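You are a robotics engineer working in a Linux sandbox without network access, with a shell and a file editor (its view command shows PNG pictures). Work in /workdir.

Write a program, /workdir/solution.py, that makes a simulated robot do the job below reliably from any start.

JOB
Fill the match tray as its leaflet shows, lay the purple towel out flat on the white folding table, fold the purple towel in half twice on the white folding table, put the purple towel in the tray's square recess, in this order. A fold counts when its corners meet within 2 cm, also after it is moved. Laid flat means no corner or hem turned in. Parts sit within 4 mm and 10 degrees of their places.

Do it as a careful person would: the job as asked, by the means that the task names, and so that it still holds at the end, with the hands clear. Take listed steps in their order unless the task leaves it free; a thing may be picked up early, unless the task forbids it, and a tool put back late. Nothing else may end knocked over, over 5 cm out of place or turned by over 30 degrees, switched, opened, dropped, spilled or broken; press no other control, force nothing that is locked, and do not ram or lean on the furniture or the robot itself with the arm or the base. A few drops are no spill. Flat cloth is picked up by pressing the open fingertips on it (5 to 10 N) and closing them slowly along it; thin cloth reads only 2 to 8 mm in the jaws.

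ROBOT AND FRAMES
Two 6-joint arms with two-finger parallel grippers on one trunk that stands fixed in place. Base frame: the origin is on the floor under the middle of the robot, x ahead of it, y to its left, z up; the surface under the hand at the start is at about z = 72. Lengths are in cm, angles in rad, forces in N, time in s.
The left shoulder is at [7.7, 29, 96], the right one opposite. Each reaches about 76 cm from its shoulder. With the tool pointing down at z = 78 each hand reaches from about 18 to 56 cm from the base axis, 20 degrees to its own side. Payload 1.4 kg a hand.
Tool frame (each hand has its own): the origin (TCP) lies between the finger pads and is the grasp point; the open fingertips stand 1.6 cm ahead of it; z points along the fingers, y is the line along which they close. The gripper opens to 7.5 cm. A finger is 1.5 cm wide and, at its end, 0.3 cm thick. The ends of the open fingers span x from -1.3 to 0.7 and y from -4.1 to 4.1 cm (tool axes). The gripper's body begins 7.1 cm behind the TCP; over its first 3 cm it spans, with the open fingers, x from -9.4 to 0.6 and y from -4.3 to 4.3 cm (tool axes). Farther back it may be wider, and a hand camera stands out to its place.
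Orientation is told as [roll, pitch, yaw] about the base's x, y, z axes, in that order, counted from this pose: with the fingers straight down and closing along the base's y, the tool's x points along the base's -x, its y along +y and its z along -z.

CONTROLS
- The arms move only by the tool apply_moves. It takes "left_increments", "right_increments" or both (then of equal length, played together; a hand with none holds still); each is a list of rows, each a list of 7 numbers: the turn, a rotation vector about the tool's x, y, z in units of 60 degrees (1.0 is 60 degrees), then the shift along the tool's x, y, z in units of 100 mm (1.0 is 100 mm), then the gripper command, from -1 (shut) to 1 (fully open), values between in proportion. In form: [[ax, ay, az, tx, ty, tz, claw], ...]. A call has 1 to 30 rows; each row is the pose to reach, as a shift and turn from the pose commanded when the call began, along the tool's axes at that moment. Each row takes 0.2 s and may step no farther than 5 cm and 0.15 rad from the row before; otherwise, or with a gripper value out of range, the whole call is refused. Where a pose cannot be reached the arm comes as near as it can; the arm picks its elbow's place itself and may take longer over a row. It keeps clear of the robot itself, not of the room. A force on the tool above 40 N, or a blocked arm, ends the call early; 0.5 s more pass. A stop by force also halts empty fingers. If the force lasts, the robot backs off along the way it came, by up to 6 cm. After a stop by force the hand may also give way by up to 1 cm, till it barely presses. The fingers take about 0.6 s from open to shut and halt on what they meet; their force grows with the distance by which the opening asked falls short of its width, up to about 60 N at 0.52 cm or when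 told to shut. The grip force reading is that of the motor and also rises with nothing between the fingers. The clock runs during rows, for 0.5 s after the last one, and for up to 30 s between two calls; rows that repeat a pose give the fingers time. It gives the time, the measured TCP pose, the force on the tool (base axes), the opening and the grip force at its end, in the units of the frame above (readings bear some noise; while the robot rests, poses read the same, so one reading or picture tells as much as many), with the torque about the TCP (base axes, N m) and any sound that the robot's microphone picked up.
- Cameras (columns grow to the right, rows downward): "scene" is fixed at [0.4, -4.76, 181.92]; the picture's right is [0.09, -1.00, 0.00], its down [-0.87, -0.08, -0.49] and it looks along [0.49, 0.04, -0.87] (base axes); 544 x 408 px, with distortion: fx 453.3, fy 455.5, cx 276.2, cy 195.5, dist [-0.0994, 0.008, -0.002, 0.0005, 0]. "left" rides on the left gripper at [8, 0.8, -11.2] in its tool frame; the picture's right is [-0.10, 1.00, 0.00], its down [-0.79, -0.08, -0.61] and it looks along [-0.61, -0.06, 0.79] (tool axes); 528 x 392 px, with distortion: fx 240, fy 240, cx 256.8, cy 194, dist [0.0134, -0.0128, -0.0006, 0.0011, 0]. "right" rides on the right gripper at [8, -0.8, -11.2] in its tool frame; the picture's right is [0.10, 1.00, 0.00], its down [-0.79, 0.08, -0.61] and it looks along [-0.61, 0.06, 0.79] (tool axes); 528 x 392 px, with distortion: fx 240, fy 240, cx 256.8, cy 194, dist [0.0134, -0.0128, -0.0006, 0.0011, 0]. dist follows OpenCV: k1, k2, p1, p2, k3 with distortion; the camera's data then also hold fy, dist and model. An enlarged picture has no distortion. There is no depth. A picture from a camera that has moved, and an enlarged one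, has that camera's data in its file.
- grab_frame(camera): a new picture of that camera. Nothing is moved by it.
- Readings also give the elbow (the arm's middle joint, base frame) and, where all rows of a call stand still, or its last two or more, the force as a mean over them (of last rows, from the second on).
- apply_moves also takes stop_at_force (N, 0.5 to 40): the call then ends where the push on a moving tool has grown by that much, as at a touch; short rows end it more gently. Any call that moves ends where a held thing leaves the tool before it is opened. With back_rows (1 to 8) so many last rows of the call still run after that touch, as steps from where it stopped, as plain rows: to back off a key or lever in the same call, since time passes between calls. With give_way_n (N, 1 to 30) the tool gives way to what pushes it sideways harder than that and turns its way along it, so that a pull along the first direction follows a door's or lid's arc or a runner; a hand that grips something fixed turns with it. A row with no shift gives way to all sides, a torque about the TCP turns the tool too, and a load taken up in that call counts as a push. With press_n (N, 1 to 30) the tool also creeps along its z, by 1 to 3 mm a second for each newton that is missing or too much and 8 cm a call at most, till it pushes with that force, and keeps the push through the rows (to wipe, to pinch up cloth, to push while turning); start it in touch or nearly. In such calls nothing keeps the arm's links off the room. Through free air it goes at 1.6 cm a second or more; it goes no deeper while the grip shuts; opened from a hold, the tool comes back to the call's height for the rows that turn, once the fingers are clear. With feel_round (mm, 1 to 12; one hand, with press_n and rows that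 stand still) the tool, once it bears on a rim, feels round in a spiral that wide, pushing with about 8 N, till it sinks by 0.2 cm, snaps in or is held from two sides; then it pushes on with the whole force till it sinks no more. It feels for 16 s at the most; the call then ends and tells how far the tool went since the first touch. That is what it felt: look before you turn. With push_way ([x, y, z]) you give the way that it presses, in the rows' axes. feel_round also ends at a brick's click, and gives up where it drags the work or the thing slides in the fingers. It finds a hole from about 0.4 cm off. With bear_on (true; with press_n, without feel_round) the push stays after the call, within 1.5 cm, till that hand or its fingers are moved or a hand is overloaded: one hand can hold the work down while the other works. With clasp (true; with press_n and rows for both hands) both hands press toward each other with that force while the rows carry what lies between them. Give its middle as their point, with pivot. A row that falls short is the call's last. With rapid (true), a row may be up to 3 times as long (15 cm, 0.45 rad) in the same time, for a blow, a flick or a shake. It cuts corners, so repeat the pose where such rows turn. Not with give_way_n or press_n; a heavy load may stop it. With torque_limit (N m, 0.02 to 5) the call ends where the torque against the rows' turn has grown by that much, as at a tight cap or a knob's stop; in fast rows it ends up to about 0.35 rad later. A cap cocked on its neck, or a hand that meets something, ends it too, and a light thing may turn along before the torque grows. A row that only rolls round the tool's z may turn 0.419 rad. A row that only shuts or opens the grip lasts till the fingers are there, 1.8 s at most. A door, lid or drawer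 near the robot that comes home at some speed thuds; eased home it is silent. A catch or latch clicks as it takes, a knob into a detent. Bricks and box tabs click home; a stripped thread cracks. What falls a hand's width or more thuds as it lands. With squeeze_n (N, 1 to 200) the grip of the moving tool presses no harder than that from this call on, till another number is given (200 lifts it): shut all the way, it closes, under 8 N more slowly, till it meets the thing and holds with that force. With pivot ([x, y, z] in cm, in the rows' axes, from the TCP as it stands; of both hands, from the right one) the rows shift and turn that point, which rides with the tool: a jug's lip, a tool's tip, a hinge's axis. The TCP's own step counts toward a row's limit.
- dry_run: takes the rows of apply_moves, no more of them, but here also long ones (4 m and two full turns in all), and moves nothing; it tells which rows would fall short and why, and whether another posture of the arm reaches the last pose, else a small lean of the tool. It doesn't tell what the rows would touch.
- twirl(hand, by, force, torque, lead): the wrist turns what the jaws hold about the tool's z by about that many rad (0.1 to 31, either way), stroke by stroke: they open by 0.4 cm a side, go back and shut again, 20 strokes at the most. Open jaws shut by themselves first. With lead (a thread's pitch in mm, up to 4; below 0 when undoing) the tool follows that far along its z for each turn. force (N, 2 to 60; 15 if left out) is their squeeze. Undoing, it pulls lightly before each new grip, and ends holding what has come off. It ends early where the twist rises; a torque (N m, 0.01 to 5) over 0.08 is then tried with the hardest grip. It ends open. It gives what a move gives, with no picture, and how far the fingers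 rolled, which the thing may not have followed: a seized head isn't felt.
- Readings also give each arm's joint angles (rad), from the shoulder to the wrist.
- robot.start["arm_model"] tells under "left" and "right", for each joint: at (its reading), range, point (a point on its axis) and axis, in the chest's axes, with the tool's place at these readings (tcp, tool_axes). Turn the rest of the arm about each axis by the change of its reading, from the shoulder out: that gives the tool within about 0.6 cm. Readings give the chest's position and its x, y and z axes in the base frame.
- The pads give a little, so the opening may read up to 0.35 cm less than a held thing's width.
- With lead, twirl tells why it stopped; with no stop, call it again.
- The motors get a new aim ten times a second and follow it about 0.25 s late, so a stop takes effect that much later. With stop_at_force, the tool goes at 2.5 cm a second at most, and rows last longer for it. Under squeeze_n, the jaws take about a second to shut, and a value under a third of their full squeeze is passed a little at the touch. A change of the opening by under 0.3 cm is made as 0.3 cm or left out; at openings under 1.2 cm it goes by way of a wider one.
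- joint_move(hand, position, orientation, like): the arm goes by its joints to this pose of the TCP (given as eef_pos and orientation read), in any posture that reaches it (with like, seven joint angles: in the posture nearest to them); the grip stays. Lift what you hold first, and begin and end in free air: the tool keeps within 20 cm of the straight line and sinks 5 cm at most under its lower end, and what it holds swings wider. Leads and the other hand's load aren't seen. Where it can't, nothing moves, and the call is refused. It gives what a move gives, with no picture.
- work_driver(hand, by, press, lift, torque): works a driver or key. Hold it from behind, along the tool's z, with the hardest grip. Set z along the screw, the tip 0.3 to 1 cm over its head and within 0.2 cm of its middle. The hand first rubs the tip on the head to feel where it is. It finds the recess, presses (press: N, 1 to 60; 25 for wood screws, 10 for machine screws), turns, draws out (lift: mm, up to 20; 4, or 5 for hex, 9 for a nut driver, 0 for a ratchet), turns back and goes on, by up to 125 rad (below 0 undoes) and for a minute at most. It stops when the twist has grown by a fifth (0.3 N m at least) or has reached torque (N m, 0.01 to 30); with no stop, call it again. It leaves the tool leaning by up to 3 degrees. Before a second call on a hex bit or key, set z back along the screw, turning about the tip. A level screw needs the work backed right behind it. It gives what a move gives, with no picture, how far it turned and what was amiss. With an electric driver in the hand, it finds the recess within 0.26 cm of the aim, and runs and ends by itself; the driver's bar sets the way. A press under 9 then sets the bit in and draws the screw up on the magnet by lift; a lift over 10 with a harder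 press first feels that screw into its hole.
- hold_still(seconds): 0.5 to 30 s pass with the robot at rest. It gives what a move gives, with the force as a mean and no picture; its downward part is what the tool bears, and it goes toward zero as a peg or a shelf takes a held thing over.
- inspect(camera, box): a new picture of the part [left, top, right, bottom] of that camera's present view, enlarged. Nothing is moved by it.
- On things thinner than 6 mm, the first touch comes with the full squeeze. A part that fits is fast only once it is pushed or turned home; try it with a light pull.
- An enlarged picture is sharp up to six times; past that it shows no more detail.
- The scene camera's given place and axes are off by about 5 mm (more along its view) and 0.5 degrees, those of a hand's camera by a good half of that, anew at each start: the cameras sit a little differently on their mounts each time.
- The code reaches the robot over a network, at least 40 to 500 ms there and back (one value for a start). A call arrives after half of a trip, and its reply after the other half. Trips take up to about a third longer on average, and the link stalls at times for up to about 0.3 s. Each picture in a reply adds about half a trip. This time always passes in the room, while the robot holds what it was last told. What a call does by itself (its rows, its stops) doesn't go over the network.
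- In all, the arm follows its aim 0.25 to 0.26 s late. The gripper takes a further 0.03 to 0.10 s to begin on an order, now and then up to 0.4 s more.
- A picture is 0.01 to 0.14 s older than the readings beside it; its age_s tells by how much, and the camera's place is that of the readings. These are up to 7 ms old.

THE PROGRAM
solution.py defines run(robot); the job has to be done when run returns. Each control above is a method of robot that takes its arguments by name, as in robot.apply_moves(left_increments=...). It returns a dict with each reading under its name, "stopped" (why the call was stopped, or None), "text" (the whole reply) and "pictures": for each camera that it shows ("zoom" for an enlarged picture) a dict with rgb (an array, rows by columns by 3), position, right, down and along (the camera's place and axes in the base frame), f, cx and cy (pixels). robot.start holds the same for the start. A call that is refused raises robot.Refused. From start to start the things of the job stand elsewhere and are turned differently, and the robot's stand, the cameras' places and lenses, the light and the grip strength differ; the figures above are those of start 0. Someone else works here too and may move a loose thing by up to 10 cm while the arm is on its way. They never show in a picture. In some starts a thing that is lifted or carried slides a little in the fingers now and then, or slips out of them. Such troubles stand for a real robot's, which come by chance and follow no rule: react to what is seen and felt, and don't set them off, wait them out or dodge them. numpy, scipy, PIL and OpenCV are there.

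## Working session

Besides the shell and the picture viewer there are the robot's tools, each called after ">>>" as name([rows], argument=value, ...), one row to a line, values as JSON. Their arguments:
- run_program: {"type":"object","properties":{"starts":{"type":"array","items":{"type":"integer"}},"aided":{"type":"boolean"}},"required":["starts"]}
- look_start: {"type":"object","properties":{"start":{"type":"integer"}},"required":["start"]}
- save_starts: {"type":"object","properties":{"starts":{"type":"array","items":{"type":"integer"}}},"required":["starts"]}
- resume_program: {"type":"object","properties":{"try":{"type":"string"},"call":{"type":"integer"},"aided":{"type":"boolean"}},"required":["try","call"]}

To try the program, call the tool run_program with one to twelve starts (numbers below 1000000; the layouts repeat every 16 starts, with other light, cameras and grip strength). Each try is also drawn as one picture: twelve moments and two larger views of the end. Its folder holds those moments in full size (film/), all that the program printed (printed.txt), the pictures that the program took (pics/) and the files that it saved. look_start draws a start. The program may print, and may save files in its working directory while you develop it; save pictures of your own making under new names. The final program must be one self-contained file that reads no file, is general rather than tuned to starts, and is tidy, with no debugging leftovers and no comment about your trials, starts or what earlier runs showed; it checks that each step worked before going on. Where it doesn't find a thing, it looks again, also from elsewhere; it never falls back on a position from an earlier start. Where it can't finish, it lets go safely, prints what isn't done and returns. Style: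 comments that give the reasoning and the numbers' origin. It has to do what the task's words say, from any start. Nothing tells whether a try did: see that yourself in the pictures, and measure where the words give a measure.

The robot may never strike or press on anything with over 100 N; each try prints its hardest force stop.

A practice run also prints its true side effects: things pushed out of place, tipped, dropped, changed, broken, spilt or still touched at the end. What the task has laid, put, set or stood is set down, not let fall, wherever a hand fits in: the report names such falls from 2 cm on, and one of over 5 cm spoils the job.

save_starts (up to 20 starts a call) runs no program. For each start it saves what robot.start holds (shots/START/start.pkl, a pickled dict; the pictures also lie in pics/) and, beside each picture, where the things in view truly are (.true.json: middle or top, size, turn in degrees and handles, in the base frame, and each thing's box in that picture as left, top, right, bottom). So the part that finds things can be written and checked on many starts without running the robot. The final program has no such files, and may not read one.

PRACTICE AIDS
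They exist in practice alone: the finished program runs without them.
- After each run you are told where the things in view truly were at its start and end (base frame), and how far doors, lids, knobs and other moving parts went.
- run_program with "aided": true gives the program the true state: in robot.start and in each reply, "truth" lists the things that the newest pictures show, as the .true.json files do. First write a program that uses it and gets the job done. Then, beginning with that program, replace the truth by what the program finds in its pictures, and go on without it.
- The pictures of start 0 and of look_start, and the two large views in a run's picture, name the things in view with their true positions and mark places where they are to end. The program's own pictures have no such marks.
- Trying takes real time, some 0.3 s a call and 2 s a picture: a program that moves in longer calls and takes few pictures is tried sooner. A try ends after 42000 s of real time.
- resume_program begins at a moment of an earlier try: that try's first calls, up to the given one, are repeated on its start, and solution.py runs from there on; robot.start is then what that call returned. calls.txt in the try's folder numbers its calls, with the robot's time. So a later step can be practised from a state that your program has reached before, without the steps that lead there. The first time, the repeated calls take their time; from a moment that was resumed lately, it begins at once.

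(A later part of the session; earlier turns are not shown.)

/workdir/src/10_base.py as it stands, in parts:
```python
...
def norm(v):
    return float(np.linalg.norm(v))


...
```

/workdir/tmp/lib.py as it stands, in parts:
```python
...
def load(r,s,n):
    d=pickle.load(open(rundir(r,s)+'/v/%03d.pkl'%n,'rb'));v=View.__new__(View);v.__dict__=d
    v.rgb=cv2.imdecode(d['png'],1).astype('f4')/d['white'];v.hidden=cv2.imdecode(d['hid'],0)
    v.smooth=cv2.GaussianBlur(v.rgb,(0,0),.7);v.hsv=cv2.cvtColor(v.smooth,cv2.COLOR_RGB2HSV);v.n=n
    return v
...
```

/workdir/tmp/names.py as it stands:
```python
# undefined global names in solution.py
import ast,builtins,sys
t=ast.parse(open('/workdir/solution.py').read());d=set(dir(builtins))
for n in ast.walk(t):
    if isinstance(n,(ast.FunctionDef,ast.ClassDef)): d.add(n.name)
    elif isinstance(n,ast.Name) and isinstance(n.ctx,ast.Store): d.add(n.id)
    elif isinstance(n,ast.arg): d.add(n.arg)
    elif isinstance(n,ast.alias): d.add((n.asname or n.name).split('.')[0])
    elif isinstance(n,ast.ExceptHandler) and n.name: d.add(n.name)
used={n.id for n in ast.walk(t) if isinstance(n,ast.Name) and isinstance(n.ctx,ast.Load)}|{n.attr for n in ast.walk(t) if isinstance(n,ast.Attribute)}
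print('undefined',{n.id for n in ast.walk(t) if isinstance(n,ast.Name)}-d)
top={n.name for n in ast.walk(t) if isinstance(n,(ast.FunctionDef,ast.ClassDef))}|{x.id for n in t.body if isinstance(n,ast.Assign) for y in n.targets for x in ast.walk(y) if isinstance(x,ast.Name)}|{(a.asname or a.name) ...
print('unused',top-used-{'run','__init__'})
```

```bash
cd /workdir && cat tmp/cs4.py | head -40; cat tmp/g7.py
```

```text
exec(open('/workdir/tmp/lib.py').read())
import re
def cases(run,starts):
    for s in starts:
        for l in open(rundir(run,s)+'/dev.txt'):
            m=re.search(r'p(\d+)\]    corner_spread (\d) ([\d.]+) true',l)
            if not m: continue
            v=load(run,s,int(m[1])-1);k=int(m[2]);t=v.truth['purple towel'];o=np.array(t['own_corners'])
            z=72.4 if t['centre'][1]<-8 and k==4 and o[:,1].mean()<-5 else 72.
            aim=v.on_plane(np.array(v.rgb.shape[1::-1])/2,z)
            oo=o[np.argsort(np.linalg.norm((o-aim)[:,:2],axis=1))[:k]];oo=oo[np.argsort(-oo[:,2])]
            d=unit((oo.mean(0)-t['centre'])*[1,1,0])
            if k==2:
                e=unit((o.mean(0)-t['centre'])*[1,1,0]);d=unit(e+unit((oo.mean(0)-o.mean(0))*[1,1,0]))
            yield s,v,k,oo,aim,d,float(m[3])
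def tile(s,v,k,oo,aim,d,meas,c=None):
    c=stack_corners(v,aim,d,k) if c is None else c
    im=show(v,label=f'{s}/{v.n} {meas:.2f} {cdist(oo[:,:2],oo[:,:2]).max():.2f}');dots(im,v.project(oo),(0,255,0),3)
    if c is not None: dots(im,v.project(np.c_[c[:1,:2],[aim[2]+(k+.5)*LAYER]]),(0,0,255),3);dots(im,v.project(np.c_[c[1:,:2],[aim[2]+(k/2-.4)*LAYER]*(len(c)-1)]),(255,0,0),3)
    p=v.project(oo.mean(0)).astype(int);h=int(3.4*v.scale(oo.mean(0)));im=cv2.copyMakeBorder(im,400,400,400,400,0);lab=im[400:430,400:720].copy()
    im=cv2.resize(im[400+p[1]-h:400+p[1]+h,400+p[0]-h*4//3:400+p[0]+h*4//3],(400,300));im[:30,:320]=lab;return im
if __name__=='__main__':
    C=list(cases(46,(148,149,150,152,154,157,158,159,160)))
    sheet([tile(*c) for c in C if c[2]==2 and c[5][1]>0],4,400)
    sheet([tile(*c) for c in C if c[2]==4],4,400,'/workdir/tmp/b.png')
    for c in C:
        if c[2]==4 or c[5][1]>0: print(c[0],c[1].n,c[1].cam,c[2],'view',((c[1].c-c[4])/(c[1].c-c[4])[2])[:2],'z',c[3][:,2]-72)
import pickle,numpy as np,itertools
np.set_printoptions(precision=2,suppress=True,linewidth=200)
F1,F2,_=pickle.load(open('/workdir/tmp/g1.pkl','rb'));S=pickle.load(open('/workdir/tmp/g2.pkl','rb'))
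eff=lambda a:np.array([a[0]+a[1],a[1],a[0]-a[1],a[1]])
r1=np.array([np.r_[L,R]-eff(a) for s,a,m,L,R,g in F1]);first=np.array([abs(a-(.05,.45)).max()<.01 for s,a,*_ in F1])
print('res1 first',r1[first].mean(0),r1[first].std(0),'again',r1[~first].mean(0),r1[~first].std(0))
X=np.array([[1,*R] for s,a,L,R,q,g,h in F2]);
Y=np.array([[*q[0],q[2][0]+a[0],q[1][1]+1.35*a[1],*(q[1]-q[2]-L)] for s,a,L,R,q,g,h in F2])
K=np.zeros((3,6));K[1,0]=.85;K[2,1]=-.9;K[1,2]=.55;r2=Y-X@K;print(np.linalg.lstsq(X,Y,rcond=None)[0].T,'\nres2',r2.mean(0),r2.std(0))
cr=np.array([q-p for n,_,_,_,_,p,q,*_ in S if n[:3]>='046']);print('creep',cr.mean(0).ravel(),cr.std(0).ravel(),np.median(cr,0).ravel())
rs=np.random.RandomState(0);N=20000
e1=r1[first][rs.randint(first.sum(),size=N)]+rs.randn(N,4)*.12;e2=r2[rs.randint(len(r2),size=N)]+rs.randn(N,6)*.07;e3=cr[rs.randint(len(cr),size=N)]+rs.randn(N,3,2)*.07;z=rs.randn(N)
def spread(q): q=np.concatenate([q,q[:,:1]*0],1);return np.linalg.norm(q[:,:,None]-q[:,None],axis=-1).max((1,2))
def sim(a1,a2,e1=e1):
    f=e1+eff(a1);L,R=f[:,:2],f[:,2:];y=np.c_[np.ones(N),R]@K+e2
    by=y[:,3]-1.35*a2[1]+z*.6*max(0,a2[1]-.25);A=np.c_[y[:,2]-a2[0],by-L[:,1]-y[:,5]];B=A+L+y[:,4:]
    pre=np.stack([y[:,:2],B,A],1);return L,R,pre,pre+e3
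if __name__=='__main__':
    res=[]
    for a in itertools.product(np.arange(-.55,.1,.15),np.arange(.3,.95,.15),np.arange(0,.7,.15),np.arange(.25,.9,.125)):
        L,R,pre,post=sim(a[:2],a[2:]);res.append((np.mean((spread(post)<1.85)&(spread(pre)<1.95)&(np.linalg.norm(R,axis=1)<1.9)&(np.linalg.norm(L,axis=1)<1.9)),*a))
    res=np.array(sorted(res,reverse=True));print(res[:12]);print('present',res[(abs(res[:,1:]-(.05,.45,.3,.25))<.01).all(1)])
```

```bash
cd /workdir && cat > tmp/g20.py <<'EOF'
import pickle,numpy as np
np.set_printoptions(precision=2,suppress=True,linewidth=200)
S=pickle.load(open('/workdir/tmp/g2.pkl','rb'))
R=[(n,p,q) for n,_,_,_,_,p,q,*_ in S if n[:3]>='045']
for n,p,q in R: print(n,'pre',p.ravel(),'creep',(q-p).ravel())
R=[r for r in R if r[0][:3]>='046'];cr=np.array([(q-p).ravel() for n,p,q in R]);pre=np.array([p.ravel() for n,p,q in R])
print(len(cr),'order C,B,A; mean',cr.mean(0),'sd',cr.std(0));print(np.corrcoef(cr.T))
for k in range(2,6):
    X=np.c_[np.ones(len(cr)),cr[:,k%2]];b=np.linalg.lstsq(X,cr[:,k],rcond=None)[0];print(k,b,'res sd %.2f of %.2f'%((cr[:,k]-X@b).std(),cr[:,k].std()))
EOF
python3 tmp/g20.py
```

```text
046_start149 pre [ 0.22  1.18 -0.13  0.72 -0.43  0.65] creep [ 0.49  0.33  0.15  0.19  0.05 -0.49]
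046_start150 pre [ 0.11  0.62  0.83 -0.89  0.28  0.85] creep [ 0.49  0.38  0.37 -0.11  0.12 -0.55]
046_start152 pre [-0.16  1.32 -0.44  0.55 -0.35  0.54] creep [ 0.48  0.04  0.47  0.26  0.16 -0.41]
046_start154 pre [-0.12  0.9   0.19  0.05 -0.44 -0.32] creep [ 0.72  0.4   0.71  0.35  0.24 -0.78]
046_start157 pre [-1.33  0.02 -0.48  0.82 -1.31 -0.07] creep [ 0.23  0.08  0.38  0.48  0.31 -0.53]
046_start158 pre [-0.4   0.01  1.29 -0.32 -0.81 -0.79] creep [ 1.1   0.59  0.81  0.42  0.41 -0.91]
047_start176 pre [0.33 0.83 1.12 1.   0.02 0.91] creep [ 0.37  0.37  0.48  0.8   0.48 -0.01]
047_start176 pre [-0.72  0.92 -0.02  1.   -0.51  0.84] creep [0.82 0.58 1.22 1.5  1.21 0.66]
047_start179 pre [-1.04  0.12 -0.7   1.09 -0.91  0.55] creep [0.72 0.53 0.61 1.14 0.51 0.21]
047_start180 pre [-0.71  1.03 -0.6   0.94 -0.96  0.5 ] creep [ 0.51  0.37  0.4   0.26  0.36 -0.5 ]
047_start181 pre [-0.48  1.21 -0.58  1.11  0.02  1.2 ] creep [ 0.08  0.22  0.19  0.42 -0.07 -0.49]
047_start183 pre [0.14 1.21 0.23 1.41 0.24 1.21] creep [0.18 0.47 0.41 0.55 0.25 0.05]
047_start183 pre [-1.01  1.14 -1.16  0.81 -1.07  0.32] creep [ 0.61  0.29  0.52  0.14  0.37 -0.27]
047_start185 pre [ 0.03  1.4   0.13  1.41 -0.05  0.9 ] creep [ 0.17 -0.    0.17 -0.21 -0.15 -0.9 ]
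047_start187 pre [0.29 1.4  0.24 1.18 0.16 1.06] creep [ 0.44  0.45  0.37  0.38  0.3  -0.09]
047_start188 pre [0.09 1.   0.58 0.85 0.1  1.2 ] creep [ 0.2   0.19  0.22  0.49  0.05 -0.4 ]
047_start189 pre [-0.53  0.25  0.2   0.93 -0.34  0.37] creep [0.43 0.25 0.6  0.87 0.54 0.23]
047_start189 pre [-0.23  0.99  0.86  1.03 -0.42  0.69] creep [ 0.33  0.21  0.14  0.27  0.22 -0.59]
047_start190 pre [-0.5   1.31 -0.84  1.07 -0.29  0.75] creep [ 0.5   0.49  0.44  0.33  0.19 -0.35]
047_start191 pre [-0.14  1.13  0.27  1.17 -0.3   0.75] creep [ 0.24  0.47  0.13  0.43  0.2  -0.35]
20 order C,B,A; mean [ 0.46  0.34  0.44  0.45  0.29 -0.32] sd [0.25 0.17 0.26 0.38 0.28 0.39]
[[1.   0.6  0.77 0.3  0.58 0.08]
 [0.6  1.   0.53 0.47 0.54 0.39]
 [0.77 0.53 1.   0.66 0.85 0.49]
 [0.3  0.47 0.66 1.   0.82 0.82]
 [0.58 0.54 0.85 0.82 1.   0.74]
 [0.08 0.39 0.49 0.82 0.74 1.  ]]
2 [0.07 0.81] res sd 0.17 of 0.26
3 [0.09 1.06] res sd 0.34 of 0.38
4 [-0.01  0.65] res sd 0.23 of 0.28
5 [-0.63  0.9 ] res sd 0.36 of 0.39
```

```bash
cd /workdir && cat > tmp/g21.py <<'EOF'
import pickle,numpy as np
from scipy.spatial.distance import pdist
S=pickle.load(open('/workdir/tmp/g2.pkl','rb'))
R=[(p,q-p) for n,_,_,_,_,p,q,*_ in S if n[:3]>='046'];pre=np.array([r[0] for r in R]);cr=np.array([r[1] for r in R]).reshape(-1,6)
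# recent true end states (C,B,A relative to the top corner D), to centre the population on the present aims
E=np.array([[[22.5,-13.9],[21.9,-13.6],[21.7,-13.0],[21.8,-14.6]],[[22.7,-34],[23.1,-32.2],[22.4,-33],[22,-33.5]],[[26.2,-24.2],[26.2,-22.5],[25.8,-22.8],[25.8,-23.9]],[[25.8,-29.2],[26.1,-27.7],[26.6,-28],[25.7,-29]],
[[26.8,-23.4],[26.4,-22.1],[25.7,-22.2],[25.5,-23.6]],[[26,-29.3],[26.4,-27.6],[25.9,-28.2],[25.9,-29]],[[22,-14.8],[21.8,-13.2],[21.5,-13.6],[21.5,-14.5]],[[25.5,-24.4],[25.7,-23.5],[26.2,-23.1],[25.7,-23.9]],
[[22.3,-29.8],[22,-28.2],[21.4,-29.2],[21.5,-29.8]],[[25.9,-24.7],[25.8,-23],[26.3,-23.3],[25.8,-24]],[[25.8,-24.3],[24.8,-23.9],[25.2,-23.5],[25,-24.3]],[[21,-29.1],[21,-28.5],[21.7,-27.8],[21.2,-28.7]],
[[22.6,-29.2],[23.5,-27.7],[24.2,-27.7],[23.4,-28.6]],[[26.5,-24.4],[26.5,-22.8],[26,-23.4],[25.8,-24.4]],[[25.7,-22.6],[25.8,-21.2],[25.8,-21.3],[25.2,-22.7]],[[21.3,-15],[21.2,-13.6],[21.6,-13.9],[21.2,-14.8]],
[[20.8,-34.8],[20.6,-34.2],[21,-33.4],[20.5,-34.7]],[[25.1,-24.6],[25.2,-22.8],[25.4,-23.2],[25.1,-24]],[[25.2,-24.2],[25.3,-23.8],[25.7,-22.7],[25.3,-23.7]],[[26.3,-28.3],[27.1,-26.5],[26.1,-27.5],[26.3,-27.9]],
[[25.6,-24.5],[25.7,-22.9],[25.4,-23.6],[25.2,-24.4]],[[25.5,-29.5],[25.7,-27.8],[26,-28.3],[25.4,-29.1]]])
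E=(E[:,1:]-E[:,:1]).reshape(-1,6);print('end mean',E.mean(0).round(2),'sd',E.std(0).round(2))
rs=np.random.RandomState(0);N=20000;M=np.array([.45,.35,.4,.35,.25,-.5])
P=rs.multivariate_normal(E.mean(0)-cr.mean(0),np.cov(E.T)*1.1,N).reshape(N,3,2);C=rs.multivariate_normal(cr.mean(0),np.cov(cr.T),N).reshape(N,3,2);M=M.reshape(3,2)
def cov(h,s): return np.clip(h,(s[:,0].min(),-9),(9,s[:,1].max()))
def visible(q):
    s=[np.zeros(2)]
    for c in q:
        if all(c[0]<k[0]-.15 or c[1]>k[1]+.15 for k in s): s.append(c+rs.randn(2)*.06)
    return np.array(s)
out=[]
for p,c in zip(P,C):
    s=visible(p);low=cov(p[1:]+rs.randn(2)*.17+rs.randn(2,2)*.08,s);hid=low+M[1:];jut=s[s[:,1].argmax()]+M[0]
    if pdist(np.r_[s,low]).max()>1.9 or pdist(np.r_[[s[0],jut],hid]).max()>2.2: continue
    q=p+c;s=visible(q);corr=hid+.8*(s[s[:,1].argmax()]-jut)
    g=lambda h:pdist(np.r_[s,cov(h,s)]).max()
    hg=lambda h:np.linalg.norm(cov(h,s)[:,None]-np.r_[s,cov(h,s)],axis=-1).max()
    out.append((pdist(np.r_[q,[[0,0]]]).max(),pdist(s).max(initial=0),hg(hid),hg(corr)))
t,v,h,k=np.array(out).T;print(len(t),'true ok %.2f'%(t<2).mean())
for name,a in {'now':(v<1.9)&(h<1.9),'all 1.8':(v<1.8)&(h<1.8),'all 1.75':(v<1.75)&(h<1.75),'corr 1.9':(v<1.9)&(k<1.9),'both 1.9':(v<1.9)&(k<1.9)&(h<1.9),'hid 1.7':(v<1.9)&(h<1.7),'corr 1.7':(v<1.9)&(k<1.7),
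  'v1.85 hid 1.7':(v<1.85)&(h<1.7),'v1.85 hid1.6':(v<1.85)&(h<1.6),'v1.85 corr1.7':(v<1.85)&(k<1.7),'both 1.75':(v<1.75)&(k<1.75)&(h<1.75)}.items(): print('%-15s accepted %.2f  wrong among them %.3f'%(name,a.mean(),(t[a]>=2).mean()))
EOF
python3 tmp/g21.py
```

```text
end mean [ 0.03  1.31  0.02  1.16 -0.29  0.23] sd [0.41 0.5  0.64 0.24 0.44 0.31]
17229 true ok 0.81
now             accepted 0.68  wrong among them 0.019
all 1.8         accepted 0.58  wrong among them 0.012
all 1.75        accepted 0.53  wrong among them 0.010
corr 1.9        accepted 0.70  wrong among them 0.018
both 1.9        accepted 0.66  wrong among them 0.016
hid 1.7         accepted 0.56  wrong among them 0.013
corr 1.7        accepted 0.59  wrong among them 0.011
v1.85 hid 1.7   accepted 0.55  wrong among them 0.011
v1.85 hid1.6    accepted 0.47  wrong among them 0.009
v1.85 corr1.7   accepted 0.57  wrong among them 0.010
both 1.75       accepted 0.50  wrong among them 0.008
```

```bash
cd /workdir && cmp solution.py runs/054_start225/solution.py && cmp solution.py final_052.py && echo "identical to the tested file"; python3 -m py_compile solution.py && python3 tmp/names.py; wc -l solution.py; echo "-- file access / aids / leftovers:"; grep -n -E "open\(|pickle|imread|imwrite|truth|TODO|debug|import (os|sys|json|time)" solution.py; echo "-- mentions of trials:"; grep -n -i -E "#.*\b(trial|layout|practice|earlier run|start [0-9]+|run [0-9]+)\b" solution.py; grep -n -i -E "\b(trial|trials|layout|practice)\b" solution.py; echo "-- prints:"; grep -n "print(" solution.py; echo "-- slip/drop notes in the last tries:"; grep -i -l -E "slip|drop|thud|left the" runs/054_start*/calls.txt runs/054_start*/printed.txt
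```

```text
identical to the tested file
undefined set()
unused set()
2843 solution.py
-- file access / aids / leftovers:
-- mentions of trials:
-- prints:
2346:        print(f'After fold {folds} the corners lie {now:.1f} cm apart, and {later:.1f} cm are expected in the recess.')
2357:        print(f'In the recess the corners lie {gap:.1f} cm apart.')
2773:            print(f'After fold {self.folds} the top layer is crumpled.')
2838:        print('The job is done.')
2842:        print(f'Stopped, because {trouble}. Not done: {", ".join(undone)}.')
-- slip/drop notes in the last tries:
```

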